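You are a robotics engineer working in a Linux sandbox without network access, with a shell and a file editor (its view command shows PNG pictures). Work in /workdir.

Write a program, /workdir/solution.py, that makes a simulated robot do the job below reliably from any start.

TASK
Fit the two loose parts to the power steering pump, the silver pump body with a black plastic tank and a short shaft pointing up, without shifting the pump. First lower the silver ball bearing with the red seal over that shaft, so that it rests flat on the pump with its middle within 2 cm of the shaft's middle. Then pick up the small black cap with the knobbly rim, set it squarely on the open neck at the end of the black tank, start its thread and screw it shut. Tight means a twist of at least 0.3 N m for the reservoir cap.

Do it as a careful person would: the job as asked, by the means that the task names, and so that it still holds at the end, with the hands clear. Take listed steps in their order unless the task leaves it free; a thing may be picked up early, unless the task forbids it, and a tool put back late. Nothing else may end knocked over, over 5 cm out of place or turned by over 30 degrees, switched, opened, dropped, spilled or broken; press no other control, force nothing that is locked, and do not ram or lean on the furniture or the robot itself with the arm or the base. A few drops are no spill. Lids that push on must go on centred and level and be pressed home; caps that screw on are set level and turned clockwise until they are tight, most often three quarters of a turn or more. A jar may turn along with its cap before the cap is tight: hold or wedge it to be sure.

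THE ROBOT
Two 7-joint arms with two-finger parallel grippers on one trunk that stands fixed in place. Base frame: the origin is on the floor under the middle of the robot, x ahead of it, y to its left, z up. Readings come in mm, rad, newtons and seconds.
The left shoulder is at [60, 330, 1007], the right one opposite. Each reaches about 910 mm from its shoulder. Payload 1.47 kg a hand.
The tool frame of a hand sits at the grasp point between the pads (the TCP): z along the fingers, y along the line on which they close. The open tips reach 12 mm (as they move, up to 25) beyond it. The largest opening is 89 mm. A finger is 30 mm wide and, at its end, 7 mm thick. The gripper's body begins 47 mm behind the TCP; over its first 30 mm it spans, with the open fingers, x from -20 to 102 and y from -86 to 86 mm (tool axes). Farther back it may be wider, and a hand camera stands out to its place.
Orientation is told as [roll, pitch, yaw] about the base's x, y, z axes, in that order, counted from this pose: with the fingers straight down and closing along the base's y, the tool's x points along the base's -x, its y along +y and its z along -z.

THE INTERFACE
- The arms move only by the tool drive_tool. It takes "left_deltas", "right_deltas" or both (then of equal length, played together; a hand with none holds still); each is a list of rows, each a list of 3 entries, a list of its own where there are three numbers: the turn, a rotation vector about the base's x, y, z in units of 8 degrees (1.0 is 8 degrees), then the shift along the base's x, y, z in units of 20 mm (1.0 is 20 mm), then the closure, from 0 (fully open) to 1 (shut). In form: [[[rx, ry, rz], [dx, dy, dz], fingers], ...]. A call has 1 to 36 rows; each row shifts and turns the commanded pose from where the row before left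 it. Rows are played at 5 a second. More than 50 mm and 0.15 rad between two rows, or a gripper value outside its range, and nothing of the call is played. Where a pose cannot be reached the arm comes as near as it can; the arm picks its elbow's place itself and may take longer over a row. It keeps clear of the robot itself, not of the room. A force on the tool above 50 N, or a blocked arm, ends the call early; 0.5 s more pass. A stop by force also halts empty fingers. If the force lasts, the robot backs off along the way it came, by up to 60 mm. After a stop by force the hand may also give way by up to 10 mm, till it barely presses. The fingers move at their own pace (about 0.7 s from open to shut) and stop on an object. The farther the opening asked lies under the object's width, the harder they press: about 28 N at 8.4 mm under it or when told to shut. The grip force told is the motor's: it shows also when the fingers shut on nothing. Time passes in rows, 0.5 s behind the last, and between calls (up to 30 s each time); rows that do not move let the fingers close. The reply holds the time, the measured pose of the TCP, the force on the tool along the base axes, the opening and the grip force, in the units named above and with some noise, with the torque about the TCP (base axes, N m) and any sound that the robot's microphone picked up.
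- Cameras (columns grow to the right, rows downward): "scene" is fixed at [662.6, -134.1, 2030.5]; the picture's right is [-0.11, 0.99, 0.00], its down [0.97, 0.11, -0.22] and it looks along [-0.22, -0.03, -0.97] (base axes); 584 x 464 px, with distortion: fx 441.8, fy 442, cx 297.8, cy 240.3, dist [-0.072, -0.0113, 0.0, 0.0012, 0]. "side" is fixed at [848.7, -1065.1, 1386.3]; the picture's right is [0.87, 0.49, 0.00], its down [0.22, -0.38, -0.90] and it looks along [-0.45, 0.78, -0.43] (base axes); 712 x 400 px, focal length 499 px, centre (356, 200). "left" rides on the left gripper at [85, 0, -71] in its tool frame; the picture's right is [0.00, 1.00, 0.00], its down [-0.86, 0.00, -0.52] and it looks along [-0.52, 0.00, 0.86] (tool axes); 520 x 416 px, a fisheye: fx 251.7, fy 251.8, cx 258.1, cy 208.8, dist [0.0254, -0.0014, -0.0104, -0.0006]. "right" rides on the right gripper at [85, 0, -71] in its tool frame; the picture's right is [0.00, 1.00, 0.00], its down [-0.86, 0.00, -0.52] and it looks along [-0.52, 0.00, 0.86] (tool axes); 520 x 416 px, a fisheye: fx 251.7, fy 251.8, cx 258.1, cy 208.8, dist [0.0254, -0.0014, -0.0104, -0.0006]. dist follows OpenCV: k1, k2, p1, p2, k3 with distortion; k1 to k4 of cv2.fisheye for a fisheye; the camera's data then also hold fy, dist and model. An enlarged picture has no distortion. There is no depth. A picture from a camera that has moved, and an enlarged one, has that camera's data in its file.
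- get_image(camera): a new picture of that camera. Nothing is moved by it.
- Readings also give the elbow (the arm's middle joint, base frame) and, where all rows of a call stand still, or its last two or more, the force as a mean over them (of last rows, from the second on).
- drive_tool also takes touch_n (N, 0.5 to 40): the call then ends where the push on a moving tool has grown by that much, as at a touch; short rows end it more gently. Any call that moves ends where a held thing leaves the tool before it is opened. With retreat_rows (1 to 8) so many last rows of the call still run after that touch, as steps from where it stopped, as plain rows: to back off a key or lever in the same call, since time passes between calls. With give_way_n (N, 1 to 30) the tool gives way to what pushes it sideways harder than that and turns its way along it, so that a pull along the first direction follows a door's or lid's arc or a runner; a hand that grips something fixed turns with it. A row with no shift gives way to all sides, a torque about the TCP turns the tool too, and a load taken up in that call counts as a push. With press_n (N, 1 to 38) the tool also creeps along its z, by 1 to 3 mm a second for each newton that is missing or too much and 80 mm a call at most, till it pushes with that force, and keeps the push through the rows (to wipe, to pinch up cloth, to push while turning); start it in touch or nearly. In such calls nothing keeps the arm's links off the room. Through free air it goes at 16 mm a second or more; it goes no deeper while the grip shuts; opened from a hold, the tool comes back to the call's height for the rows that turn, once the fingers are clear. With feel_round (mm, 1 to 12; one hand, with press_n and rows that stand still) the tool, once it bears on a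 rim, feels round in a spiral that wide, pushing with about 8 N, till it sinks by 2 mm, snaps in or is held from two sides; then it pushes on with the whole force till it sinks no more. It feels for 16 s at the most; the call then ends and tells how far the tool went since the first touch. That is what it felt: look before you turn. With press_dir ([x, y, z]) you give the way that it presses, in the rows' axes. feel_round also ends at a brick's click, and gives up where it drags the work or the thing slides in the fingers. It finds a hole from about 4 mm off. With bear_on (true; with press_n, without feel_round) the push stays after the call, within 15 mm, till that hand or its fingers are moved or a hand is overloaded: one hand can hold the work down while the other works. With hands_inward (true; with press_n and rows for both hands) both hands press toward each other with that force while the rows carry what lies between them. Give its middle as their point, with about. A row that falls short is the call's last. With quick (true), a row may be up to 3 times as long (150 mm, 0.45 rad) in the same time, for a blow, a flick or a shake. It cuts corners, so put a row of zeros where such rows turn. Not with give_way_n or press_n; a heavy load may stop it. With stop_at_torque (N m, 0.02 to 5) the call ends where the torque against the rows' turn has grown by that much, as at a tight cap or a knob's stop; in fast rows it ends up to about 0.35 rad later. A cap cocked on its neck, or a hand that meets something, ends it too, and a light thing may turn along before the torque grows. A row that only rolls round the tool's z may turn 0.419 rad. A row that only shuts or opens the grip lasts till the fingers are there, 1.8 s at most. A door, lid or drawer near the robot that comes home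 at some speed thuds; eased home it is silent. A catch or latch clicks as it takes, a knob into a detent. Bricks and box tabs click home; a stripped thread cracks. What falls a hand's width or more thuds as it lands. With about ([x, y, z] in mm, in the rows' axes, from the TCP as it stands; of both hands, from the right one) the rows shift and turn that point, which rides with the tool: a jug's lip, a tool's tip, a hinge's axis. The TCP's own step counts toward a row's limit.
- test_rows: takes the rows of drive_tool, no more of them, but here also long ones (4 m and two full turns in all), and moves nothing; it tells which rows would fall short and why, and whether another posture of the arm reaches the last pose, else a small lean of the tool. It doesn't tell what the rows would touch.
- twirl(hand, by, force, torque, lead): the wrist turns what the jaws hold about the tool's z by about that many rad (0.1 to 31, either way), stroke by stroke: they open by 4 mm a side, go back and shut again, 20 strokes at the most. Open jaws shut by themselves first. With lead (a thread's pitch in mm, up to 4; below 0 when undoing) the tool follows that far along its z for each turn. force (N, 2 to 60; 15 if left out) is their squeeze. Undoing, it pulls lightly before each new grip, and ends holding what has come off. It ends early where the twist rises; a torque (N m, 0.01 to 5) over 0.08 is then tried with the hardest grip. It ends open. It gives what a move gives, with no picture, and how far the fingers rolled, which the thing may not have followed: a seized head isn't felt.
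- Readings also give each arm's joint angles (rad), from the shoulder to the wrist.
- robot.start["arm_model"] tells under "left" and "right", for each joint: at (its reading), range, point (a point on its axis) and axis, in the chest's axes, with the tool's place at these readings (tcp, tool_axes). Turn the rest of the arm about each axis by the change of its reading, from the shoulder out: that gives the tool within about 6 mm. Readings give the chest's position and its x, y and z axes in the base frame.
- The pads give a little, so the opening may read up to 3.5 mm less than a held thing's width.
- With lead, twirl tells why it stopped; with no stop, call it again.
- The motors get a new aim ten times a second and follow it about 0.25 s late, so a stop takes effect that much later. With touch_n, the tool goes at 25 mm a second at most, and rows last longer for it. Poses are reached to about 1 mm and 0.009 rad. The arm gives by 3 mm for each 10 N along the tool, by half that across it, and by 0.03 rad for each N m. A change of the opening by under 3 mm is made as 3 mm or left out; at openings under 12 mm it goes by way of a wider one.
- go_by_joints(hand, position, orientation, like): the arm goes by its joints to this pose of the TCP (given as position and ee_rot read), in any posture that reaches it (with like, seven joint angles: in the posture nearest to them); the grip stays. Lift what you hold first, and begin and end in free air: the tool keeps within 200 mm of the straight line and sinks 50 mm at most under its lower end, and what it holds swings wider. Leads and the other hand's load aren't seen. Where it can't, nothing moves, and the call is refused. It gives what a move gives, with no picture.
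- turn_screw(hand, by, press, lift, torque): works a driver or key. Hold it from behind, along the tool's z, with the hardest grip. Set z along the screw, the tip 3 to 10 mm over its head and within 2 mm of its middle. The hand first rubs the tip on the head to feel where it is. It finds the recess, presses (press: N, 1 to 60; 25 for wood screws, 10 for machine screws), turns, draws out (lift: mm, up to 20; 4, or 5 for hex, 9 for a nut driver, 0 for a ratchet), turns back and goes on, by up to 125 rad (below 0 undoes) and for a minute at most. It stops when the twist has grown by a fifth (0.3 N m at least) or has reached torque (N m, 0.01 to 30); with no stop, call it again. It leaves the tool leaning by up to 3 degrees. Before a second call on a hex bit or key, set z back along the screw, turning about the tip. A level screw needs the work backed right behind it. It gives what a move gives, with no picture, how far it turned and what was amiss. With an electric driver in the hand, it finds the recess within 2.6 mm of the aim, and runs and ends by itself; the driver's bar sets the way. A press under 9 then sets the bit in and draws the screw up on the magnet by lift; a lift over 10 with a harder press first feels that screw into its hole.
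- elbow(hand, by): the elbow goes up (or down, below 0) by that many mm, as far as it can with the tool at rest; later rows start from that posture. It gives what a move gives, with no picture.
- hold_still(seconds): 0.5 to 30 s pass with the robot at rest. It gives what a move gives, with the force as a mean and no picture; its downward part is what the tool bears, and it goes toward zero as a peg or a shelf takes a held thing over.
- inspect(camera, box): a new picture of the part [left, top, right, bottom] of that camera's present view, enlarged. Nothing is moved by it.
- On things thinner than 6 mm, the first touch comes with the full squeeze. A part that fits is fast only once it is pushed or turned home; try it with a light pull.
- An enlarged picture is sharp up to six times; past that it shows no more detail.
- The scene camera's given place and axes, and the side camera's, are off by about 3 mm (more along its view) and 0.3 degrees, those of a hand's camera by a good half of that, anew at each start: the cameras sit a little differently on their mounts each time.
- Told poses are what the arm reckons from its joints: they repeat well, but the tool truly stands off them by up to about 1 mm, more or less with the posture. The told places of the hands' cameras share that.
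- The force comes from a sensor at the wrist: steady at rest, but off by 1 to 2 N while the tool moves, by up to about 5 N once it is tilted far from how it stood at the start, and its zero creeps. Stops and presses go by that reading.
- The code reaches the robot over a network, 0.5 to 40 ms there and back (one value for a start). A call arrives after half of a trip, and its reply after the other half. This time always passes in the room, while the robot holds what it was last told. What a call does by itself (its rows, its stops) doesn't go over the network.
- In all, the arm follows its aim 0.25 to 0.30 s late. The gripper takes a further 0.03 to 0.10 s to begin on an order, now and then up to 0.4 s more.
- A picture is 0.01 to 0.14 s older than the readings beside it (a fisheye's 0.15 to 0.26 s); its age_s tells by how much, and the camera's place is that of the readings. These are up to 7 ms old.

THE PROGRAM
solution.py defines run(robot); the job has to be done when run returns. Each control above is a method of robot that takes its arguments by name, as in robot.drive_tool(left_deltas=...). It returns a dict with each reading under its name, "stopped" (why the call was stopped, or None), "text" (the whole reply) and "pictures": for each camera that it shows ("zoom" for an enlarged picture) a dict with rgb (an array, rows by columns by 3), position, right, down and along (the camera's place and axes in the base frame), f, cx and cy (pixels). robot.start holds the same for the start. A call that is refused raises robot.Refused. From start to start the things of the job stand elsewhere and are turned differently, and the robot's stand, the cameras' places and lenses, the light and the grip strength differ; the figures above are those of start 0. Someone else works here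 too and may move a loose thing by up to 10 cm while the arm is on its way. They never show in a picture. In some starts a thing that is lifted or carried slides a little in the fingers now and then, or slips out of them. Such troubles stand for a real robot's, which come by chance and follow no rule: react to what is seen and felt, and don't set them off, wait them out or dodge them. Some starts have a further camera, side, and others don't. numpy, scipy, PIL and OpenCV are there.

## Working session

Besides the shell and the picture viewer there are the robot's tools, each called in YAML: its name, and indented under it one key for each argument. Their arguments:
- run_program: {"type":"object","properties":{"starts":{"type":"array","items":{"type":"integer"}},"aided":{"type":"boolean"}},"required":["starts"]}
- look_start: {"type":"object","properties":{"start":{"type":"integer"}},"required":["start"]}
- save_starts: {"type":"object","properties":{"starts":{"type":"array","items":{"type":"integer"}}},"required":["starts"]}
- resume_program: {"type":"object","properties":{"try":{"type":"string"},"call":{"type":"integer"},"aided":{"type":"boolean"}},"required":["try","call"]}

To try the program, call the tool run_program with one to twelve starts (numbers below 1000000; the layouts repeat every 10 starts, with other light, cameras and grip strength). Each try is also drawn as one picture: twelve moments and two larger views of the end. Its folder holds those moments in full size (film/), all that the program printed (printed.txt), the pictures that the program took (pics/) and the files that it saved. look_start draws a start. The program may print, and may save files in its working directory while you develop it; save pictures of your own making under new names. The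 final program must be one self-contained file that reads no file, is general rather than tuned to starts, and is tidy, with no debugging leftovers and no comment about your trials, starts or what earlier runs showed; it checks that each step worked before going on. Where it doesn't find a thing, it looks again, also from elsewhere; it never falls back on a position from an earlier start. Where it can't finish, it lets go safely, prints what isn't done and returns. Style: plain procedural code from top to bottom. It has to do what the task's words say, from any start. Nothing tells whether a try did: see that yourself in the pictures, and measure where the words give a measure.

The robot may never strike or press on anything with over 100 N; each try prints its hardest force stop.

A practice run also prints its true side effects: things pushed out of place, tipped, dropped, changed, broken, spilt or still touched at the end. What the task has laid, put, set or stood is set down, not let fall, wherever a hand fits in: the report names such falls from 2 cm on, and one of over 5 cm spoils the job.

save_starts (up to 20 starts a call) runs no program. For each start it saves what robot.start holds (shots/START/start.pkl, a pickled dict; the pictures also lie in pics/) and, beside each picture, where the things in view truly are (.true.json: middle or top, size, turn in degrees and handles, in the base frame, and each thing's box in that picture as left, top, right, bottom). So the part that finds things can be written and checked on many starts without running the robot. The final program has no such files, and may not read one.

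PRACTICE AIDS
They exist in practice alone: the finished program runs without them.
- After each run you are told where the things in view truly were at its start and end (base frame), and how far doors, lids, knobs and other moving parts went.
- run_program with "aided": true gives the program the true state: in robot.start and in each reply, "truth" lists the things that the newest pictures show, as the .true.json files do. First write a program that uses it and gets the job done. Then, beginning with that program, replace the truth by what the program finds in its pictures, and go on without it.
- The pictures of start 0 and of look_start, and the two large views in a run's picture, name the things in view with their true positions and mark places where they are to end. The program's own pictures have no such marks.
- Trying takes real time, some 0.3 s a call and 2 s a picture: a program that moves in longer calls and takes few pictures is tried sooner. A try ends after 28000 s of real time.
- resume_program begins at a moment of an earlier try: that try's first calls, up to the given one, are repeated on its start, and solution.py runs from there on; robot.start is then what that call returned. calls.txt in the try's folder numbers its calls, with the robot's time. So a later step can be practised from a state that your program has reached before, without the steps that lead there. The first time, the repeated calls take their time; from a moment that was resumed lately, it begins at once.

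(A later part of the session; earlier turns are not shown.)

```bash
cd /workdir; sed -n 1,560p main.py
```

```text
"""Lowers the ball bearing over the power steering pump's shaft, then screws the cap onto its tank.

Lengths are in mm and angles in degrees. A pose is a point and a matrix whose columns are the axes.
Things are spotted in a wide picture, then measured by fitting their outlines to enlarged ones.
"""
from collections import namedtuple
from contextlib import suppress

import cv2
import numpy as np
from scipy import fft
from scipy.spatial import ConvexHull
from scipy.spatial.transform import Rotation

X, Y, Z = np.eye(3)
ZERO = np.zeros(3)
HANDS = ('left', 'right')

# The newest readings, and what has been measured of the cameras and the pump.
known = {}


# ---------------------------------------------------------------- geometry

def unit(vector):
    return vector / np.linalg.norm(vector)


def distance(a, b):
    return float(np.linalg.norm(a - b))


def turned(axis, angle):
    return Rotation.from_rotvec(np.radians(angle) * np.asarray(axis, float)).as_matrix()


def azimuth(vector):
    return np.degrees(np.arctan2(vector[1], vector[0]))


def wrapped(angle):
    return (angle + 180) % 360 - 180


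def circle(radius, z=0.0, x=0.0, y=0.0, angles=np.arange(0, 360, 7.5)):
    angles = np.radians(angles)
    return np.column_stack([x + radius * np.cos(angles), y + radius * np.sin(angles), np.full(len(angles), z)])


def prism(corners, low, high):
    return np.array([(corner[0], corner[1], z) for corner in corners for z in (low, high)], float)


def box(x0, x1, y0, y1, z0, z1):
    return prism([(x0, y0), (x0, y1), (x1, y0), (x1, y1)], z0, z1)


def post(radius, low, high):
    return prism(circle(radius, angles=np.arange(0, 360, 30)), low, high)


def placed(solids, centre, axes):
    return [solid @ axes.T + centre for solid in solids]


# ---------------------------------------------------------------- pictures

def project(pic, points):
    """The pixels at which points of the base frame show."""
    seen = (points - np.array(pic['position'])) @ np.array([pic['right'], pic['down'], pic['along']]).T
    x, y, z = seen[..., 0], seen[..., 1], seen[..., 2]
    k = pic.get('dist')
    if pic.get('model') == 'fisheye':
        r = np.hypot(x, y) + 1e-9
        t = np.minimum(np.arctan2(r, z), 1.5)
        scale = t * (1 + k[0] * t**2 + k[1] * t**4 + k[2] * t**6 + k[3] * t**8) / r
        u, v = x * scale, y * scale
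    else:
        u, v = x / np.maximum(z, 5), y / np.maximum(z, 5)
        if k is not None:
            r2 = np.minimum(u * u + v * v, 1.5)
            scale = 1 + k[0] * r2 + k[1] * r2**2 + k[4] * r2**3
            u, v = (u * scale + 2 * k[2] * u * v + k[3] * (r2 + 2 * u * u),
                    v * scale + 2 * k[3] * u * v + k[2] * (r2 + 2 * v * v))
    return np.stack([pic['f'] * u + pic['cx'], pic.get('fy', pic['f']) * v + pic['cy']], -1)


def sample(image, pixels):
    pixels = pixels.astype(np.float32)
    return cv2.remap(image, pixels[..., 0], pixels[..., 1], cv2.INTER_LINEAR)


def brightness(rgb):
    grey = rgb.astype(np.float32).mean(2)
    return grey / np.float32(np.percentile(grey, 85) + 1)


def redness(rgb):
    colour = rgb.astype(np.float32) + 8
    colour /= colour[brightness(rgb) > 0.7].mean(0)
    return (colour[..., 0] - colour[..., 1:].max(2)) / (colour[..., 0] + 0.2)


def slopes(image, blur):
    image = cv2.GaussianBlur(image, (0, 0), blur)
    return np.dstack([cv2.Sobel(image, -1, 1, 0), cv2.Sobel(image, -1, 0, 1)]) * np.float32(blur * 2.5 / 8)


def silhouette(pic, solids):
    mask = np.zeros(pic['rgb'].shape[:2], np.uint8)
    for solid in solids:
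        cv2.fillConvexPoly(mask, cv2.convexHull(np.round(project(pic, solid)).astype(np.int32)), 1)
    return mask


# ---------------------------------------------------------------- shapes
# A model names the image in which it shows, and lists its outlines. Each is a union of convex solids.
# Its sign is +1 where the image rises across it outwards and -1 where it falls. A flat mark shows only
# from the side that it is facing, +1 or -1 along the model's z.

Outline = namedtuple('Outline', 'solids sign facing', defaults=(1, 0))

# The pump: its origin is where the bearing rests on the shaft, and its neck points along y.
SEAT_HEIGHT, SHAFT_TOP = 80.0, 30.0
NECK = np.array([-24.2, 172.6, -36.0])
TANK_TOP = np.array([40.0, 72.0, -7.0])
TANK = [prism([(-47, 95), (-49, 156), (-42, 163), (4, 165), (60, 128), (67, 101)], -62, -9),
        prism([(-57, 85), (-57, 93), (72, 102), (88, 95), (88, 89)], -76, -2),
        prism([(-40, 86), (-26, 68), (19, 65), (84, 88)], -62, -9),
        prism([(19, 65), (69, 23), (85, 26), (83, 88)], -62, -9),
        prism([(14, 61), (20, 66), (89, 1), (80, -9)], -76, -12)]
BODY = [prism([(-16, 41), (11, 60), (57, 1), (36, -16)], -80, -14), box(45, 68, -28, 5, -60, -35),
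        post(48, -80, -18), post(20, -18, 0), post(10, 0, SHAFT_TOP), box(-40, -8, 160, 173, -52, -20)]
EARS = [(-25.5, 32.0), (-26.8, -23.6), (28.3, -28.0)]
TANK_MODEL = brightness, [Outline(TANK)]
EARS_MODEL = brightness, [Outline([circle(radius, -18.5, *ear) for ear in EARS], sign)
                          for radius, sign in ((4.1, 1), (7.8, -1))]
SHAFT_MODEL = brightness, [Outline([circle(15)]), Outline([circle(18.1)], -1), *EARS_MODEL[1]]

# The neck alone: its origin is in the mouth, and z points into the tank.
NECK_MODEL = brightness, [Outline([np.vstack([circle(15.1), circle(15.8, 0.7), circle(15.8, 8)])])]
NECK_ROOT = [box(-60, 60, -60, 60, 6.5, 60)]

# The loose parts: the origin is in the middle, and z points to the face that goes on the pump.
# A slant is the angle from the tool's z to the held part's z; each comes with a cost of using it.
LOBES = np.array([-16.9, -5.6, 5.6, 16.9, 163.1, 174.4, 185.6, 196.9])
CAP_SLICES = [(LOBES + angle, np.array([19.3, 21.9, 21.9, 19.3] * 2)) for angle in (0, 45, 90, 135)]
CAP_SLICES.append((np.add.outer(np.arange(0, 360, 45), [-16.9, 16.9]).ravel(), 19.3))
CAP_SOLIDS = [np.vstack([circle(radii - bevel, z, angles=angles)
                         for bevel, z in ((1.5, -7.5), (0, -6), (0, 6), (1.5, 7.5))])
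              for angles, radii in CAP_SLICES]
SEALS = [Outline([circle(radius, 7.3 * face)], sign, face)
         for radius, sign in ((25, -1), (19.35, 1)) for face in (-1, 1)]
CAP = {'name': 'cap', 'model': (brightness, [Outline(CAP_SOLIDS)]), 'width': 43.6, 'height': 15.0,
       'spins': (0, 15, 30), 'slants': {25: 0, 33: 1, -15: 6, -45: 7, -65: 8, -90: 8, 65: 12}}
BEARING = {'name': 'bearing', 'model': (redness, SEALS), 'width': 62.0, 'height': 16.0,
           'spins': (0,), 'slants': {-15: 0, -28: 1, 15: 2, -45: 3, -65: 6, -90: 8, 65: 12}}

# The hand, in its tool frame.
OPEN, SHUT = 88.8, 0.0
REST_AXES = np.diag([-1.0, 1.0, -1.0])
LENS = np.array([85.0, 0.0, -71.0])
LENS_AXES = np.array([[0, 1, 0], [-0.856, 0, -0.518], [-0.518, 0, 0.856]])
FINGERS_MODEL = brightness, [Outline([solid * (1, side, 1) for side in (-1, 1) for solid in (
    box(-14.5, 14.5, 46.2, 52.8, -25, 11.5), box(-14.6, 14.6, 44.8, 46.2, -25, 11.2))])]
FINGER_ROOTS = [solid * (1, side, 1) for side in (-1, 1)
                for solid in (box(-25, 25, 50, 70, -45, -6), box(-25, 0, 35, 60, -45, -20))]

# The arm: where its wrist lies in the tool frame, and how far from the shoulder that can go.
WRIST = np.array([0.0, 0.0, -247.0])
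WRIST_OFFSET, FULL_STRETCH = 76.0, 640.0
PARKED_POSTURE = np.array([0, -0.7, 0, 2.07, 0, 1.6, 0])

ATTEMPTS = 20
ROOM = 170.0
SWING = 24.0
TIGHT, ENOUGH = 0.6, 0.48

CELL = 3.0
AREA = np.stack(np.meshgrid(np.arange(240, 1104, CELL), np.arange(-900, 900, CELL), indexing='ij'), -1)


def disc(part):
    return post(part['width'] / 2, -part['height'] / 2, part['height'] / 2)


def fingertip(opening):
    """How far the fingers reach beyond the TCP; they swing forward as they close."""
    return np.sqrt(55**2 - (opening / 2 - 8.9)**2) - 30


def hand_solids(opening):
    tip, half = fingertip(opening), opening / 2
    finger = [box(-15, 15, half, half + 9, tip - 45, tip), box(-15, 15, half, half + 42, -77, tip - 38)]
    return [solid * (1, side, 1) for side in (-1, 1) for solid in finger] + [
        box(-20, 20, -62, 62, -77, -47), box(20, 102, -25, 25, -110, -47), box(-45, 45, -62, 62, -200, -77)]


def hand_points(opening):
    grids = [np.meshgrid(*(np.linspace(low, high, int((high - low) / 14) + 2)
                           for low, high in zip(solid.min(0), solid.max(0)))) for solid in hand_solids(opening)]
    return np.vstack([np.reshape(grid, (3, -1)).T for grid in grids])


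# ---------------------------------------------------------------- fitting a model to pictures

def trace(pic, solids, clear):
    """Points along the outline of the solids in the picture, its outward normals, and which are in the clear."""
    hulls = [solid[cv2.convexHull(project(pic, solid).astype(np.float32), returnPoints=False).ravel()]
             for solid in solids]
    starts, ends = np.vstack(hulls), np.vstack([np.roll(hull, -1, 0) for hull in hulls])
    runs = project(pic, ends) - project(pic, starts)
    lengths = np.linalg.norm(runs, axis=1) + 1e-9
    walked = np.cumsum(lengths)
    marks = np.linspace(0.01, 0.999, int(np.clip(walked[-1] / 4, 20, 900))) * walked[-1]
    edge = np.searchsorted(walked, marks)
    points = ends[edge] + (starts - ends)[edge] * ((walked[edge] - marks) / lengths[edge])[:, None]
    normals = runs[edge][:, ::-1] * [1, -1] / lengths[edge, None]
    beside = (project(pic, points) + 2.5 * normals)[None]
    outer = sample(1 - silhouette(pic, solids).astype(np.float32), beside)[0] > 0.6
    return points[outer], normals[outer], sample(clear, beside)[0][outer] > 0.6


def shown_edges(pic, outlines, centre, axes, clear):
    """The points of a model's outlines that show, the ways in which the image rises there, and how many are hidden."""
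    towards = axes[:, 2] @ unit(pic['position'] - centre)
    points, normals, hidden = np.zeros((0, 3)), np.zeros((0, 2)), 0
    for solids, sign, facing in outlines:
        if facing == 0 or facing * towards > 0.2:
            traced, outwards, shown = trace(pic, placed(solids, centre, axes), clear)
            points, normals = np.vstack([points, traced[shown]]), np.vstack([normals, sign * outwards[shown]])
            hidden += np.sum(~shown)
    return points, normals, hidden


def best_shift(coarse, pixels, normals, spread):
    """The shift in the picture that lays a whole outline on the most edges."""
    reach = int(min(spread, 80)) + 1
    size = 2 * reach + 1
    field = cv2.copyMakeBorder(coarse, reach, reach, reach, reach, cv2.BORDER_CONSTANT)
    score = np.zeros((size, size), np.float32)
    cells = np.clip(pixels / 3, 0, np.array(coarse.shape[1::-1]) - 1).astype(int)
    for (u, v), (across, down) in zip(cells[::2], normals[::2].astype(np.float32)):
        score += field[v:v + size, u:u + size, 0] * across + field[v:v + size, u:u + size, 1] * down
    steps = 3.0 * np.arange(-reach, reach + 1)
    score *= np.exp(-(steps[:, None]**2 + steps**2) / (40 * spread**2))
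    v, u = np.unravel_index(score.argmax(), score.shape)
    return np.array([steps[u], steps[v]])


def nearest_edges(fine, pixels, normals, reach):
    """How far along each normal the picture's edge lies, and a weight from 0 to 1 for it."""
    steps = np.arange(-reach - 1, reach + 1.1, 0.5)
    found = sample(fine, pixels[:, None] + steps[:, None] * normals[:, None])
    rise = np.einsum('ijk,ik->ij', found, normals)
    askew = np.abs(np.einsum('ijk,ik->ij', found, normals[:, ::-1] * [1, -1]))
    peak = (rise[:, 1:-1] >= rise[:, :-2]) & (rise[:, 1:-1] > rise[:, 2:])
    merit = peak * (rise - askew)[:, 1:-1] * np.exp(-0.5 * (steps[1:-1] / reach)**2)
    each, best = np.arange(len(pixels)), merit.argmax(1) + 1
    before, top, after = rise[each, best - 1], rise[each, best], rise[each, best + 1]
    miss = steps[best] + np.clip(0.25 * (before - after) / np.minimum(before - 2 * top + after, -1e-6), -1, 1)
    return miss, np.clip(merit.max(1) / 0.08, 0, 1) / (1 + (2 * miss / reach)**2)


def fit(pics, model, centre, guesses, slack, hidden=()):
    """The share of the model's outline that lies on edges at its best pose, and that pose.

    It starts from centre with each of the axes in guesses. slack tells how far these may be off:
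    along the base's x, y and z, and about the model's own. Edges on hidden solids are left out.
    """
    channel, outlines = model
    slack = np.array(slack, float)
    views = []
    for pic in pics:
        image = channel(pic['rgb'])
        coarse = slopes(cv2.resize(image, None, fx=1 / 3, fy=1 / 3, interpolation=cv2.INTER_AREA), 1.0)
        coarse /= np.linalg.norm(coarse, axis=2, keepdims=True) + 0.15
        clear = 1 - cv2.dilate(silhouette(pic, hidden), np.ones((9, 9), np.uint8)).astype(np.float32)
        views.append((pic, coarse, slopes(image, 1.2), clear))
    most, best = 0.0, (0.0, centre, guesses[0])
    for guess in guesses:
        change = np.zeros(6)
        for reach in (None, 18, 14, 10, 7, 5, 4, 3, 2, 2):
            middle, axes = centre + change[:3], guess @ turned([*change[3:5], 0], 1) @ turned(Z, change[5])
            equations, shares = [], []
            for pic, coarse, fine, clear in views:
                points, normals, unseen = shown_edges(pic, outlines, middle, axes, clear)
                if len(points) < 12:
                    continue
                pixels = project(pic, points)
                if reach is None:
                    spread = slack[:2].max() * pic['f'] / distance(centre, pic['position'])
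                    miss, weight = normals @ best_shift(coarse, pixels, normals, spread), np.full(len(pixels), 0.05)
                else:
                    miss, weight = nearest_edges(fine, pixels, normals, reach)
                turns = [np.cross(np.radians(axis), points - middle) for axis in (guess[:, 0], guess[:, 1], axes[:, 2])]
                effects = [((project(pic, points + nudge) - pixels) * normals).sum(1) for nudge in (X, Y, Z, *turns)]
                equations.append(np.column_stack([*effects, miss, weight]))
                shares.append(weight.sum() / max(len(points), 0.4 * (len(points) + unseen)))
            if not equations:
                break
            table = np.vstack(equations)
            effects, miss, weight = table[:, :6], table[:, 6], table[:, 7]
            pull = 0.2 * effects.T * weight
            change += np.linalg.solve(pull @ effects + np.diag(slack**-2), pull @ miss - change / slack**2)
        else:
            if sum(shares) > most:
                most, best = sum(shares), (np.mean(shares), middle, axes)
    return best


# ---------------------------------------------------------------- spotting things in a wide picture

def plan_view(pic, image, height):
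    return sample(image, project(pic, np.dstack([AREA, np.full(AREA.shape[:2], height)])))


def near_pump():
    """Which cells of a plan view an arm can reach, not too far from the pump."""
    seat, left, right = (np.linalg.norm(AREA - known[name][:2], axis=2)
                         for name in ('seat', 'left shoulder', 'right shoulder'))
    return (seat < 560) & (np.minimum(left, right) < 870)


def spot_pump(pic):
    """The likeliest poses of the pump, by the outline of its black tank."""
    image = np.log(brightness(pic['rgb']) + 0.1)
    heights = range(750, 1100, 50)
    fields = [slopes(plan_view(pic, image, height), 2.0)[::2, ::2] @ [1, 1j] for height in heights]
    fields = fft.fft2([field / (np.abs(field) + 0.3) for field in fields])
    found = []
    for yaw in range(0, 360, 8):
        shape = np.ones(AREA.shape[:2], np.float32)
        for solid in placed(TANK, ZERO, turned(Z, yaw)):
            cv2.fillConvexPoly(shape, cv2.convexHull(np.round(solid[:, 1::-1] / CELL + 80).astype(np.int32)), 0)
        edges = np.roll(slopes(shape, 1.5)[::2, ::2] @ [1, 1j], (-40, -40), (0, 1))
        scores = fft.ifft2(fields * fft.fft2(edges).conj()).real / np.abs(edges).sum()
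        level, row, column = np.unravel_index(scores.argmax(), scores.shape)
        found.append((scores.max(), np.append(AREA[2 * row, 2 * column], heights[level]), turned(Z, yaw)))
    return [(seat, axes) for _, seat, axes in sorted(found, key=lambda entry: -entry[0])[:6]]


def spot_bearing(pic):
    """The places, on the bench or on the pump, with most of a thin red line such as the seal makes."""
    image = cv2.GaussianBlur(redness(pic['rgb']), (0, 0), 0.7)
    found = []
    for height in bench() + np.array([15, 55, 95]):
        lines = cv2.morphologyEx(plan_view(pic, image, height), cv2.MORPH_TOPHAT, np.ones((5, 5), np.uint8))
        score = cv2.GaussianBlur(np.maximum(lines - 0.06, 0), (0, 0), 8) * near_pump()
        peaks = (score == cv2.dilate(score, np.ones((21, 21), np.uint8))) & (score > max(0.001, 0.4 * score.max()))
        places = [np.append(place, height - 7) for place in AREA[peaks]]
        found += [place for place in places if height < bench() + 20 or rise_needed(place[None] - 40 * Z, 0, -99) > 0]
    return found


def spot_cap(pic):
    """The places of dark patches of the cap's size, lying flat or standing on its rim."""
    height = bench() + 15
    plan = plan_view(pic, brightness(pic['rgb']), height)
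    pump = plan_view(pic, cv2.dilate(silhouette(pic, pump_solids()), np.ones((3, 3), np.uint8)), height)
    around = cv2.morphologyEx(plan, cv2.MORPH_CLOSE, np.ones((23, 23), np.uint8))
    dark = ((plan < 0.5 * around) & (plan > 0) & (around > 0.35) & (pump == 0) & near_pump()).astype(np.uint8)
    patches = cv2.morphologyEx(dark, cv2.MORPH_OPEN, np.ones((3, 3), np.uint8))
    _, labels, sizes, _ = cv2.connectedComponentsWithStats(patches)
    return [np.append(AREA[labels == label].mean(0), height - 7) for label, size in enumerate(sizes)
            if 30 <= size[2:4].max() * CELL <= 75 and size[4] * CELL**2 >= 350]


# ---------------------------------------------------------------- the arms

def note(reply):
    known.update({name: value for name, value in reply.items() if name.startswith(HANDS)})
    return reply


def pose(hand):
    axes = Rotation.from_euler('xyz', known[hand + '_ee_rot']).as_matrix() @ REST_AXES
    return np.array(known[hand + '_position'], float), axes


def carried(hand, at):
    """Where a point of the tool frame is now."""
    tcp, axes = pose(hand)
    return tcp + axes @ at


def tool_axes(heading, lean):
    """Fingers down with the camera towards heading; a positive lean swings them away from that side."""
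    return turned(Z, heading) @ turned(Y, lean) @ np.diag([1.0, -1.0, -1.0])


def outward(hand, point):
    return azimuth(point - known[hand + ' shoulder'])


def wrist_roll(hand, tcp, axes):
    """How far the camera's side is turned from facing away from the shoulder."""
    return wrapped(azimuth(np.cross(Z, axes[:, 1])) - outward(hand, tcp))


def stretch(hand, tcp, axes):
    x, y, z = axes.T @ (tcp - known[hand + ' shoulder']) + WRIST
    return np.hypot(np.hypot(x, y) - WRIST_OFFSET, z)


def strain(hand, tcp, axes):
    """A cost for a pose that is near the end of the arm's reach; 100 or more beyond it."""
    length, roll = stretch(hand, tcp, axes), abs(wrist_roll(hand, tcp, axes))
    beyond = max(length - FULL_STRETCH, roll - 130, 0)
    return max(length - 600, 0) / 20 + (roll / 90)**2 + (100 + beyond if beyond else 0)


def bench():
    return known['seat'][2] - SEAT_HEIGHT


def pump_solids():
    return placed(TANK + BODY, known['seat'], known['pump axes'])


def seated_bearing():
    return [post(32, 0, BEARING['height']) + known['seat']] if known.get('bearing on') else []


def neck():
    """The middle of the neck's mouth and the way into it, as the pump's pose gives them."""
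    return known['seat'] + known['pump axes'] @ NECK, -known['pump axes'][:, 1]


def note_pump(seat, axes):
    known['seat'], known['pump axes'] = seat, axes
    known['obstacles'] = [(ConvexHull(solid[:, :2]).equations, solid[:, 2].max())
                          for solid in pump_solids() + seated_bearing()]


def rise_needed(points, margin, floor):
    """How much higher the points must be to clear the pump by margin and the bench by floor."""
    if 'seat' not in known:
        return 0.0
    rise = bench() + floor - points[:, 2].min()
    for sides, top in known['obstacles']:
        over = (points[:, :2] @ sides[:, :2].T + sides[:, 2]).max(1) < margin
        rise = max(rise, top + margin - points[over, 2].min(initial=np.inf))
    return max(rise, 0.0)


def crowding(points):
    """A cost for coming near the pump; 100 or more for meeting it or the bench."""
    return sum(cost for margin, cost in ((1, 100), (6, 4), (14, 2)) if rise_needed(points, margin, 0) > 0)


def closure(opening):
    return float(1 - min(opening / OPEN, 1))


def follow(robot, hand, poses, opening, step=30, turn=7.5, **options):
    """Drives from each pose to the next; False if something stopped the hand."""
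    rows = []
    for (start, axes), (end, then) in zip(poses, poses[1:]):
        swing = Rotation.from_matrix(then @ axes.T).as_rotvec(degrees=True)
        count = int(np.ceil(max(distance(start, end) / step, np.linalg.norm(swing) / turn) - 0.001))
        if count:
            rows += [[(swing / 8 / count).tolist(), ((end - start) / 20 / count).tolist(), closure(opening)]] * count
    for first in range(0, len(rows), 36):
        reply = note(robot.drive_tool(**{hand + '_deltas': rows[first:first + 36]}, **options))
        if reply['stopped'] or 'out of reach' in reply['text']:
            return False
    return True


def straight_to(hand, target, axes, at, step):
    """Poses that take the tool's point at straight to target, and keep the wrist off its stop."""
    tcp, now = pose(hand)
    start, end = tcp + now @ at, target - axes @ at
    yaw = (wrist_roll(hand, end, axes) - wrist_roll(hand, tcp, now)
           + wrapped(outward(hand, end) - outward(hand, tcp)))
    rest = Rotation.from_matrix(turned(Z, -yaw) @ axes @ now.T).as_rotvec(degrees=True)
    count = int(max(distance(start, target) / step, np.hypot(yaw, np.linalg.norm(rest)) / 7)) + 1
    poses = []
    for share in np.linspace(0, 1, count + 1):
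        between = turned(Z, yaw * share) @ turned(rest, share) @ now
        poses.append((start + share * (target - start) - between @ at, between))
    return poses


def move(robot, hand, target, axes, opening, at=ZERO, step=20, **options):
    return follow(robot, hand, straight_to(hand, target, axes, at, step), opening, 40, **options)


def shift(robot, hand, by, opening, step=15, **options):
    tcp, axes = pose(hand)
    return move(robot, hand, tcp + by, axes, opening, step=step, **options)


def detour(hand, tcp, axes, points, floor):
    """How far the hand must draw back and rise there, to stay in reach and clear of pump and bench."""
    for back in range(0, 200, 10):
        nearer = tcp - turned(Z, outward(hand, tcp)) @ (back * X)
        rise = rise_needed(points @ axes.T + nearer, 8, floor)
        if stretch(hand, nearer + rise * Z, axes) < FULL_STRETCH:
            break
    return back, rise


def travel(robot, hand, target, axes, opening, at=ZERO, load=None, floor=110):
    """Moves over the pump and at least floor above the bench; True if the hand got there."""
    points = hand_points(known[hand + '_opening']) if load is None else load
    poses = straight_to(hand, target, axes, at, 30 if load is None else 20)
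    detours = np.array([detour(hand, tcp, there, points, floor) for tcp, there in poses])
    path, ahead = [], 1 if load is None else 3
    for i, (tcp, there) in enumerate(poses):
        back, rise = detours[max(i - ahead, 0):i + ahead + 1].max(0)
        path.append((tcp + turned(Z, outward(hand, tcp)) @ [-back, 0, rise], there))
    return (follow(robot, hand, [poses[0], *path, poses[-1]], opening, 42 if load is None else 28)
            and distance(carried(hand, at), target) < 6)


def set_fingers(robot, hand, opening, rows=2, **options):
    note(robot.drive_tool(**{hand + '_deltas': [[[0, 0, 0], [0, 0, 0], closure(opening)]] * rows}, **options))


def holds(hand, part):
    return -4.5 < known[hand + '_opening'] - part['width'] < 3


def park(robot, hand):
    """Takes the empty hand up and back, out of the cameras' way, and untwists the arm."""
    place, axes = known[hand + ' shoulder'] + [290, 0, 170], tool_axes(0, -10)
    if distance(pose(hand)[0], place) < 10:
        return
    if 'seat' in known and pose(hand)[0][2] < bench() + 130:
        shift(robot, hand, Z * (bench() + 150 - pose(hand)[0][2]), known[hand + '_opening'], 25)
    travel(robot, hand, place, axes, OPEN, floor=130)
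    if np.abs(known[hand + '_joint angles'] - PARKED_POSTURE).max() > 0.7 and distance(pose(hand)[0], place) < 10:
        with suppress(robot.Refused):
            note(robot.go_by_joints(hand=hand, position=known[hand + '_position'],
                                    orientation=known[hand + '_ee_rot'], like=PARKED_POSTURE.tolist()))


# ---------------------------------------------------------------- looking

def corrected(pic, hand):
    return dict(pic, position=np.array(pic['position']) + pose(hand)[1] @ known.get(hand + ' lens error', ZERO))


def close_up(robot, hand, target, half):
    """An enlarged picture from the hand's camera of what lies within half of target."""
    note(robot.hold_still(seconds=0.5))
    camera = dict(robot.start['pictures'][hand], position=carried(hand, LENS))
    camera['right'], camera['down'], camera['along'] = LENS_AXES @ pose(hand)[1].T
    reach = min(camera['f'] * half / distance(target, camera['position']), 150)
    middle = np.clip(project(camera, target), reach, np.array(camera['rgb'].shape[1::-1]) - reach)
    corners = np.concatenate([middle - reach, middle + reach]).astype(int).tolist()
    return corrected(robot.inspect(camera=hand, box=corners)['pictures']['zoom'], hand)


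def bring_camera(robot, hand, target, away, heading=None, sight=-Z):
    """Brings the hand's camera to look at target along sight, from that far away."""
    eye, slanted = target - away * unit(sight), turned(np.cross(unit(sight), Z), 57.3)
    headings = (outward(hand, target),) if heading is None else (heading, heading - 30, heading + 30)
```

```bash
cd /workdir; sed -n 560,1100p main.py
```

```text
    headings = (outward(hand, target),) if heading is None else (heading, heading - 30, heading + 30)
    options = [(slanted @ tool_axes(side, lean), abs(lean + 25) / 10 + abs(side - headings[0]) / 10)
               for side in headings for lean in (-25, -35, -45)]
    axes, _ = min(options, key=lambda option: option[1] + strain(hand, eye - option[0] @ LENS, option[0]))
    travel(robot, hand, eye, axes, OPEN, LENS, floor=60)


def calibrate(robot, hand):
    """Measures where the camera truly sits on the hand, from the open fingers against the bench."""
    side = np.sign(known[hand + ' shoulder'][1])
    for ahead, aside in ((0, 250), (40, 210), (-30, 300)):
        target = known['seat'] + known['pump axes'] @ (55 * Y) + [ahead, side * aside, -SEAT_HEIGHT]
        bring_camera(robot, hand, target, 240, -90 * side)
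        pic = close_up(robot, hand, carried(hand, [15, 0, 5]), 62)
        tcp, axes = pose(hand)
        share, seen, _ = fit([pic], FINGERS_MODEL, tcp, [axes], (3, 3, 3, .2, .2, .2), placed(FINGER_ROOTS, tcp, axes))
        if share > 0.6:
            known[hand + ' lens error'] = axes.T @ (tcp - seen)
            return


def nearer_hand(point):
    return min(HANDS, key=lambda hand: distance(point, known[hand + ' shoulder']))


def wide_pictures(robot, near):
    """Pictures of the bench, each from somewhere else, with the hands out of the way."""
    for hand in HANDS:
        park(robot, hand)
    yield robot.get_image(camera='scene')['pictures']['scene']
    level = bench() if 'seat' in known else known['left shoulder'][2] - 120
    for x, y in (near[:2], (620, -130), (620, 130), (620, -450), (620, 450)):
        hand = nearer_hand(np.array([x, y, level]))
        bring_camera(robot, hand, np.array([x, y, level]), 380)
        note(robot.hold_still(seconds=0.5))
        yield corrected(robot.get_image(camera=hand)['pictures'][hand], hand)
        for hand in HANDS:
            park(robot, hand)
    if 'side' in robot.start['pictures']:
        yield robot.get_image(camera='side')['pictures']['side']


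def fit_tank(pic, seat, axes, slack):
    return fit([pic], TANK_MODEL, seat, [axes], (slack, slack, 2 * slack, .05, .05, 5), placed(BODY[:-1], seat, axes))


def find_pump(robot):
    """Notes the pump's pose: first from its tank in a wide picture, then from its shaft close up."""
    for pic in wide_pictures(robot, known.get('seat', 620 * X)):
        share, seat, axes = max((fit_tank(pic, *guess, 20) for guess in spot_pump(pic)), key=lambda found: found[0])
        if share < 0.42:
            continue
        hand, middle = nearer_hand(seat), seat + axes @ [10, 55, -20]
        bring_camera(robot, hand, middle, 330)
        share, seat, axes = fit_tank(close_up(robot, hand, middle, 150), seat, axes, 15)
        if share < 0.2:
            continue
        note_pump(seat, axes)
        for other in sorted(HANDS, key=lambda name: name == hand):
            if other + ' lens error' not in known:
                park(robot, HANDS[other == 'left'])
                calibrate(robot, other)
        if measure_shaft(robot, hand):
            return
    raise RuntimeError('the pump was not found')


def measure_shaft(robot, hand):
    """Notes the pump's pose from its shaft or, where that is covered, from the ears round it."""
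    bring_camera(robot, hand, known['seat'], 200)
    pic = close_up(robot, hand, known['seat'], 60)
    for model, enough in ((SHAFT_MODEL, 0.6), (EARS_MODEL, 0.33)):
        share, seat, axes = fit([pic], model, known['seat'], [known['pump axes']], (8, 8, 8, .05, .05, 3),
                                seated_bearing())
        if share > enough:
            note_pump(seat, axes)
            return True
    return False


def measure_neck(robot, hand):
    """The middle of the neck's mouth and the way into it, as two close views show them, or None."""
    mouth, inward = neck()
    axes, pics = np.column_stack([Z, np.cross(inward, Z), inward]), []
    across = axes[:, 1] * np.sign(axes[:, 1] @ (mouth - known[hand + ' shoulder']))
    for slant in (-0.1, 0.65):
        bring_camera(robot, hand, mouth, 195, azimuth(inward), slant * across - Z)
        pics.append(close_up(robot, hand, mouth, 40))
    share, mouth, axes = fit(pics, NECK_MODEL, mouth, [axes], (5, 5, 1, 3, .05, .05), placed(NECK_ROOT, mouth, axes))
    return (mouth, axes[:, 2]) if share > 0.25 else None


def examine(robot, hand, part, place):
    """The pose of the part that is thought to be at place, or None if it isn't there."""
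    hidden = pump_solids() if part is CAP else ()
    bring_camera(robot, hand, place, 240)
    pics = [close_up(robot, hand, place, 75)]
    flat = [tool_axes(spin, 0) for spin in part['spins']]
    share, centre, axes = fit(pics, part['model'], place, flat, (20, 20, 15, .1, .1, 30), hidden)
    if share > 0.65 and abs(centre[2] - bench() - part['height'] / 2) < 4:
        return centre, axes
    place = centre if share > 0.65 else np.append(place[:2], max(place[2], bench() + 24))
    for aslant in (0.55 * X, -0.55 * Y * np.sign(known[hand + ' shoulder'][1])):
        bring_camera(robot, hand, place, 240, sight=turned(Z, outward(hand, place)) @ aslant - Z)
        pics.append(close_up(robot, hand, place, 75))
    tilted = [tool_axes(heading, lean) @ turned(Z, spin) for lean in (30, 60, 90)
              for heading in range(0, 360 if lean < 90 else 180, 30) for spin in part['spins'][:2]]
    share, centre, axes = fit(pics, part['model'], place, flat + tilted, (15, 15, 15, 15, 15, 30), hidden)
    sunk = (disc(part) @ axes.T + centre)[:, 2].min() < bench() - 6
    inside = any((ConvexHull(solid).equations @ [*centre, 1]).max() < 0 for solid in hidden)
    return (centre, axes) if share > 0.36 and not sunk and not inside else None


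def find_part(robot, part, near, hand=None):
    """The pose of a loose part, looked for from the place near outwards."""
    tried = []
    for pic in wide_pictures(robot, near):
        places = spot_cap(pic) if part is CAP else spot_bearing(pic)
        for place in sorted(places, key=lambda place: distance(place, near))[:3]:
            looker = hand or nearer_hand(place)
            if distance(place, known[looker + ' shoulder']) > 880 or sum(distance(place, p) < 15 for p in tried) > 1:
                continue
            tried.append(place)
            park(robot, HANDS[looker == 'left'])
            found = examine(robot, looker, part, place)
            if found:
                return found
    raise RuntimeError(f'the {part["name"]} was not found')


# ---------------------------------------------------------------- picking up and setting down
# A hold is the part's middle in the tool frame, and its slant.

def nominal_hold(part, slant):
    """The hold with the fingers' leading corner just short of the part's lower face."""
    side = np.sign(slant)
    corner = np.array([15 * side, 0, fingertip(part['width'])])
    return corner + turned(Y, slant) @ [-side * 0.35 * (45 - abs(slant)), 0, 1.5 - part['height'] / 2], slant


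def load_points(part, hold):
    at, slant = hold
    return np.vstack([hand_points(part['width']), disc(part) @ turned(Y, slant).T + at])


def ways_to_hold(hand, centre, face, hold, points, liked):
    """The tool's axes all round a part whose z is along face, each with its cost; the forearm stays off the bench."""
    at, slant = hold
    level = tool_axes(azimuth(face), -np.degrees(np.arccos(np.clip(-face[2], -1, 1))))
    for spin in range(0, 360, 15):
        axes = level @ turned(Z, spin) @ turned(Y, -slant)
        tcp = centre - axes @ at
        wrist = (tcp + axes @ WRIST)[2] - bench()
        cost = (strain(hand, tcp, axes) + 20 * abs(axes[2, 1]) + distance(axes[:, 1], liked[:, 1])
                + max(170 - wrist, 0) / 15)
        if cost < 100 and wrist > 128 and axes[2, 0] > -0.8 and abs(axes[2, 1]) < 0.6:
            yield cost + crowding(points @ axes.T + tcp), axes


def plan_grip(hands, part, centre, lying, slants, liked):
    """The best hand, tool axes and hold for picking the part up, other than those that failed there."""
    points, plans = hand_points(part['width'] + 15), []
    failed = [axes for place, axes in known['failed grips'] if distance(place, centre) < 8]
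    for hand in hands:
        for face in (lying[:, 2], -lying[:, 2]):
            for slant, extra in slants.items():
                hold = nominal_hold(part, slant)
                plans += [(cost + extra + sum(10 for other in failed if distance(axes, other) < 0.7), hand, axes, hold)
                          for cost, axes in ways_to_hold(hand, centre, face, hold, points, liked(hand))]
    cost, *plan = min(plans, key=lambda plan: plan[0], default=(100,))
    if cost >= 100:
        raise RuntimeError(f'the {part["name"]} lies where no hand can take it')
    return plan


def straddle(robot, hand, part, centre, axes, hold):
    """Looks once more from just above the part and lowers the open fingers round it; True if they got there."""
    (at, slant), wide = hold, part['width'] + 15
    if not travel(robot, hand, centre + 40 * Z, axes, wide, at):
        return False
    pic = close_up(robot, hand, centre, part['width'] / 2 + 28)
    hidden = placed(hand_solids(wide)[:4], *pose(hand)) + (pump_solids() if part is CAP else [])
    guesses = [axes @ turned(Y, slant) @ turned(Z, spin) for spin in part['spins']]
    share, seen, _ = fit([pic], part['model'], centre, guesses, (5, 5, 0.7, 1, 1, 30), hidden)
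    seal_edge_on = part is BEARING and abs(guesses[0][:, 2] @ unit(pic['position'] - centre)) < 0.3
    if seal_edge_on:
        seen = centre
    elif share < 0.3 or distance(seen, centre) > 12:
        return False
    move(robot, hand, seen + 24 * Z, axes, wide, at)
    if not move(robot, hand, seen, axes, wide, at, 4, touch_n=5):
        if carried(hand, at)[2] > seen[2] + 6:
            return False
        shift(robot, hand, 3 * Z, wide)
    return True


def pick_up(robot, hand, part, centre, axes, hold):
    """Grips the part and lifts it; False if it isn't in the hand."""
    if not straddle(robot, hand, part, centre, axes, hold):
        known['failed grips'].append((centre, axes))
        return False
    set_fingers(robot, hand, SHUT, 1)
    if holds(hand, part):
        shift(robot, hand, 22 * Z, SHUT, 8)
    else:
        known['failed grips'].append((centre, axes))
    if holds(hand, part):
        return True
    set_fingers(robot, hand, part['width'] + 15)
    return False


def measure_hold(robot, hand, part, hold):
    """The hold as the hand's camera shows it, or None; of poses that look alike, the one nearest to the last."""
    pic = close_up(robot, hand, carried(hand, hold[0]), part['width'] / 2 + 20)
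    tcp, axes = pose(hand)
    hidden = placed(hand_solids(known[hand + '_opening'])[:4], tcp, axes)
    found = []
    for pivot in (0, -20, 20, -45, 45, -70, 70):
        guesses = [axes @ turned(Y, hold[1] + pivot) @ turned(Z, spin) for spin in part['spins']]
        share, centre, lying = fit([pic], part['model'], tcp + axes @ hold[0], guesses, (8, 8, 8, 12, 12, 30), hidden)
        at, face = axes.T @ (centre - tcp), axes.T @ lying[:, 2]
        slant = np.degrees(np.arctan2(face[0], face[2]))
        if share > 0.33 and abs(at[1]) < 3:
            found.append((share - abs(slant - hold[1]) / 250, (at * [1, 0, 1], slant)))
        if share > 0.55 and found:
            break
    return max(found, key=lambda entry: entry[0], default=(0, None))[1]


def set_down(robot, hand, part, hold, place, headings, on_rim=False):
    """Sets the held part on the bench at place, as near flat or on its rim as the hand can lean, and lets go."""
    at, slant = hold
    points, options = load_points(part, hold), []
    for heading in headings:
        axes = tool_axes(heading, np.clip(slant - (90 if on_rim else 0), -58, 34))
        around = (points - at) @ axes.T
        rest = place * [1, 1, 0] + Z * (bench() - around[:, 2].min())
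        options.append((strain(hand, rest - axes @ at, axes) + crowding(around + rest + Z), rest, axes))
    for _, rest, axes in sorted(options, key=lambda option: option[0])[:3]:
        travel(robot, hand, rest + 14 * Z, axes, SHUT, at, points, 12)
        if holds(hand, part):
            move(robot, hand, rest - 15 * Z, axes, SHUT, at, 2, touch_n=2.5)
        if not holds(hand, part) or carried(hand, at)[2] < rest[2] + 16:
            break
        shift(robot, hand, 20 * Z, SHUT)
    else:
        raise RuntimeError(f'there is no room to set the {part["name"]} down')
    set_fingers(robot, hand, part['width'] + 5, 6)
    set_fingers(robot, hand, part['width'] + 15, 1)
    shift(robot, hand, 50 * Z, part['width'] + 15)


# ---------------------------------------------------------------- the bearing

def is_seated(centre, axes):
    off = centre - known['seat'] - Z * BEARING['height'] / 2
    return np.hypot(off[0], off[1]) < 7 and abs(off[2]) < 3 and abs(axes[2, 2]) > np.cos(np.radians(6))


def lower_onto_shaft(robot, hand, hold):
    """Carries the bearing over the shaft and lowers it; returns its hold if the hand still has it."""
    rest = known['seat'] + Z * BEARING['height'] / 2
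    above = rest + Z * (SHAFT_TOP + 9)
    for _ in range(6):
        seen = measure_hold(robot, hand, BEARING, hold) if holds(hand, BEARING) else None
        if seen is None:
            break
        hold, points = seen, load_points(BEARING, seen)
        ways = ways_to_hold(hand, rest, -Z, hold, hand_points(BEARING['width'] + 12), pose(hand)[1])
        cost, axes = min(ways, key=lambda way: way[0], default=(100, None))
        if cost >= 100:
            break
        if distance(carried(hand, hold[0]), above) > 12 or distance(pose(hand)[1], axes) > 0.4:
            travel(robot, hand, above, axes, SHUT, hold[0], points, 20)
            continue
        move(robot, hand, above - 4 * Z, axes, SHUT, hold[0])
        touched = not move(robot, hand, rest - 6 * Z, axes, SHUT, hold[0], 4, touch_n=4)
        if not holds(hand, BEARING) or touched and carried(hand, hold[0])[2] < rest[2] + 2.5:
            set_fingers(robot, hand, BEARING['width'] + 12)
            shift(robot, hand, 60 * Z, BEARING['width'] + 12)
            break
        move(robot, hand, above, axes, SHUT, hold[0], 10)
    return hold if holds(hand, BEARING) else None


def bearing_is_on(robot, hand):
    """Whether the bearing lies flat on its seat, with the pump seen where it should be beneath it."""
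    rest = known['seat'] + Z * BEARING['height'] / 2
    bring_camera(robot, hand, rest, 190, sight=turned(Z, outward(hand, rest)) @ (0.4 * X) - Z)
    pic = close_up(robot, hand, rest, 55)
    share, centre, axes = fit([pic], BEARING['model'], rest, [tool_axes(0, 0)], (6, 6, 6, 10, 10, 1))
    known['bearing on'] = share > 0.45 and is_seated(centre, axes)
    return known['bearing on'] and measure_shaft(robot, hand) and is_seated(centre, axes)


def fit_bearing(robot):
    near, home = known['seat'], None
    for _ in range(ATTEMPTS):
        centre, lying = find_part(robot, BEARING, near)
        known['bearing on'] = is_seated(centre, lying)
        note_pump(known['seat'], known['pump axes'])
        if known['bearing on']:
            return
        near = centre
        home = centre if home is None else home
        hands = [hand for hand in HANDS if distance(known['seat'], known[hand + ' shoulder']) < 850]
        hand, axes, hold = plan_grip(hands, BEARING, centre, lying, BEARING['slants'],
                                     lambda hand: tool_axes(outward(hand, known['seat']), 0))
        park(robot, HANDS[hand == 'left'])
        if not pick_up(robot, hand, BEARING, centre, axes, hold):
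            continue
        hold = lower_onto_shaft(robot, hand, hold)
        if hold:
            set_down(robot, hand, BEARING, hold, home, outward(hand, home) + np.arange(-120, 121, 30))
        elif bearing_is_on(robot, hand):
            return
        find_pump(robot)
    raise RuntimeError('the bearing would not go onto the shaft')


# ---------------------------------------------------------------- the cap

def steady_pump(robot, hand):
    """Presses the shut fingers on the tank and leaves them there, so that the pump can't shift."""
    spot, points = known['seat'] + known['pump axes'] @ TANK_TOP, hand_points(SHUT)
    at = np.array([-15, 0, fingertip(SHUT)])
    options = [tool_axes(outward(hand, spot) + side, lean) for lean in range(-12, -45, -8) for side in (0, -20, 20)]
    axes = min(options, key=lambda axes: strain(hand, spot - axes @ at, axes) + 5 * (1 + axes[2, 2])
               + crowding((points - at) @ axes.T + spot + 18 * Z))
    if not travel(robot, hand, spot + 22 * Z, axes, SHUT, at):
        return False
    if move(robot, hand, spot - 10 * Z, axes, SHUT, at, 3, touch_n=3):
        return False
    set_fingers(robot, hand, SHUT, 8, press_n=20, press_dir=[0, 0, -1], bear_on=True)
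    return True


def screwing_axes(inward, slant, roll):
    return turned(inward, roll) @ tool_axes(azimuth(inward), slant - 90)


def can_screw(hand, hold, mouth, inward):
    """Whether the cap, held so, can be turned on the neck without the hand meeting tank or bench."""
    at, slant = hold
    for roll in (-SWING, SWING):
        axes = screwing_axes(inward, slant, roll)
        tcp = mouth - inward * CAP['height'] / 2 - axes @ at
        points = hand_points(CAP['width'] + 10) @ axes.T + tcp
        low = points[points[:, 2] < known['seat'][2] + 8]
        if strain(hand, tcp, axes) >= 100 or points[:, 2].min() < bench() + 4 or ((low - mouth) @ inward).max() > 3:
            return False
    return True


def turn_cap(robot, hand, pivot, inward, angle, opening, turn, **options):
    """Turns the hand about the neck, clockwise for a positive angle; False if it was stopped."""
    tcp, axes = pose(hand)
    turns = [turned(inward, share) for share in np.linspace(0, angle, int(abs(angle) / turn) + 2)]
    return follow(robot, hand, [(pivot + r @ (tcp - pivot), r @ axes) for r in turns], opening, **options)


def twist(hand, inward):
    """The torque that acts against turning the cap clockwise, with the sensor's offset still in it."""
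    return -float(inward @ known[hand + '_torque'])


def start_thread(robot, hand, hold, mouth, inward):
    """Sets the cap on the neck and turns it till it withstands a pull.

    Returns 'started', 'refused' if the thread took at no try, or 'slipped'; and the hold.
    """
    on_neck, tries = mouth - inward * CAP['height'] / 2, 0
    for _ in range(5):
        if tries == 2 or not can_screw(hand, hold, mouth, inward):
            break
        axes = screwing_axes(inward, hold[1], -SWING)
        travel(robot, hand, on_neck - 45 * inward, axes, SHUT, hold[0], load_points(CAP, hold), 8)
        seen = measure_hold(robot, hand, CAP, hold) if holds(hand, CAP) else None
        if seen is None:
            return 'slipped', hold
        hold = seen
        if not can_screw(hand, hold, mouth, inward):
            break
        axes = screwing_axes(inward, hold[1], -SWING)
        move(robot, hand, on_neck - 14 * inward, axes, SHUT, hold[0], 10)
        move(robot, hand, on_neck - 7 * inward, axes, SHUT, hold[0], 4)
        if not holds(hand, CAP):
            break
        move(robot, hand, on_neck + inward, axes, SHUT, hold[0], 2, touch_n=6)
        free = turn_cap(robot, hand, carried(hand, hold[0]), inward, 2 * SWING, SHUT, 4, stop_at_torque=0.3)
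        before = carried(hand, hold[0])
        shift(robot, hand, -5 * inward, SHUT, 1.3)
        note(robot.hold_still(seconds=0.5))
        if not holds(hand, CAP):
            break
        if free and (before - carried(hand, hold[0])) @ inward < 3:
            shift(robot, hand, 4 * inward, SHUT, 2)
            return 'started', hold
        turn_cap(robot, hand, carried(hand, hold[0]), inward, -2 * SWING - 8, SHUT, 5)
        if not shift(robot, hand, -15 * inward, SHUT, 2, touch_n=8) and holds(hand, CAP):
            return 'started', hold
        tries += 1
    return 'refused' if tries == 2 else 'slipped', hold


def tighten(robot, hand, centre, inward):
    """Turns the cap on the neck stroke by stroke; True once it has borne enough twist."""
    (at, slant), wide = nominal_hold(CAP, 25), CAP['width'] + 12
    axes, tight = screwing_axes(inward, slant, -SWING), False
    if distance(carried(hand, at), centre) > 30:
        travel(robot, hand, centre - 45 * inward, axes, wide, at)
    set_fingers(robot, hand, wide, 1)
    for _ in range(12):
        move(robot, hand, centre, axes, wide, at, 10)
        idle = twist(hand, inward)
        set_fingers(robot, hand, SHUT, 1)
        gripped = holds(hand, CAP)
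        for _ in range(16 if gripped else 0):
            turn_cap(robot, hand, centre, inward, SWING / 8, SHUT, 4)
            if twist(hand, inward) - idle > TIGHT:
                break
        note(robot.hold_still(seconds=0.5))
        loaded = twist(hand, inward)
        set_fingers(robot, hand, wide, 1)
        tight = loaded - twist(hand, inward) > ENOUGH
        if tight or not gripped:
            break
    move(robot, hand, centre - 50 * inward, screwing_axes(inward, slant, 0), wide, at, 12)
    return tight


def cap_on_neck(robot, hand, mouth, inward):
    """The cap's middle if it is seen sitting squarely on the neck, else None."""
    place = mouth - inward * CAP['height'] / 2
    bring_camera(robot, hand, place, 195, azimuth(inward))
    guesses = [tool_axes(azimuth(inward), -90) @ turned(Z, spin) for spin in CAP['spins']]
    pic = close_up(robot, hand, place, 45)
    share, centre, axes = fit([pic], CAP['model'], place, guesses, (4, 4, 1, 5, 5, 30), pump_solids())
    square = distance(centre, place) < 7 and abs(axes[:, 2] @ inward) > np.cos(np.radians(8))
    return centre if share > 0.4 and square else None


def fit_cap(robot):
    mouth, inward = neck()
    place, liked = mouth - ROOM * inward, tool_axes(azimuth(inward), 0)
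    hand = min(HANDS, key=lambda hand: strain(hand, mouth, screwing_axes(inward, 25, 0)))
    helper, turn_over, threaded = HANDS[hand == 'left'], False, None
    for _ in range(ATTEMPTS):
        if threaded is not None:
            tight = tighten(robot, hand, threaded, inward)
            threaded = cap_on_neck(robot, hand, mouth, inward)
            if tight and threaded is not None:
                return
            continue
        place, lying = find_part(robot, CAP, place, hand)
        mouth, inward = neck()
        slants = {-65: 0} if turn_over and abs(lying[2, 2]) < 0.5 else CAP['slants']
        _, axes, hold = plan_grip([hand], CAP, place, lying, slants, lambda _: liked)
        # A cap that is taken awkwardly or from close by the neck is first laid in a better place.
        ready, outcome = 0 < hold[1] < 45 and distance(place, mouth) > 0.7 * ROOM, 'awkward'
        if ready:
            measured = measure_neck(robot, hand) if steady_pump(robot, helper) else None
            if measured is None:
                find_pump(robot)
                continue
            mouth, inward = measured
        if not pick_up(robot, hand, CAP, place, axes, hold):
            continue
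        if ready:
            outcome, hold = start_thread(robot, hand, hold, mouth, inward)
        # A cap that the thread refuses is the wrong way round: it is stood on its rim and taken from the other side.
        turn_over = outcome == 'refused'
        if outcome == 'started':
            threaded = carried(hand, hold[0])
        elif holds(hand, CAP):
            set_down(robot, hand, CAP, hold, mouth - ROOM * inward, [azimuth(inward)], turn_over)
            place = carried(hand, hold[0])
        else:
            shift(robot, hand, -20 * pose(hand)[1][:, 2], known[hand + '_opening'])
            place = carried(hand, hold[0])
            threaded = cap_on_neck(robot, hand, mouth, inward)
    raise RuntimeError('the cap could not be screwed tight')


# ---------------------------------------------------------------- the job

def let_go(robot):
    """Lowers whatever is still held until it touches, opens, and takes both hands away."""
    for hand in HANDS:
        if 'seat' in known and known[hand + '_grip_force'] > 10 and known[hand + '_opening'] > 5:
            shift(robot, hand, Z * (bench() - pose(hand)[0][2]), SHUT, 4, touch_n=3)
            set_fingers(robot, hand, known[hand + '_opening'] + 14)
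        park(robot, hand)


def run(robot):
    known.clear()
    known['failed grips'] = []
    note(robot.start)
    for hand in HANDS:
        shoulder = robot.start['arm_model'][hand]['point'][1]
        known[hand + ' shoulder'] = robot.start['chest position'] + shoulder @ np.array(robot.start['chest axes'])
    left_to_do = ['the bearing is not on the shaft', 'the cap is not screwed shut']
    try:
        find_pump(robot)
        fit_bearing(robot)
        left_to_do.pop(0)
        fit_cap(robot)
        left_to_do.pop(0)
    except (RuntimeError, robot.Refused) as trouble:
        print('Stopped:', trouble)
    try:
        let_go(robot)
    except robot.Refused as trouble:
        left_to_do.append(f'the hands may not be clear ({trouble})')
    if left_to_do:
        print('Not done: ' + '; '.join(left_to_do) + '.')
    else:
        print('Done: the bearing rests on the pump round the shaft, and the cap is tight.')
```

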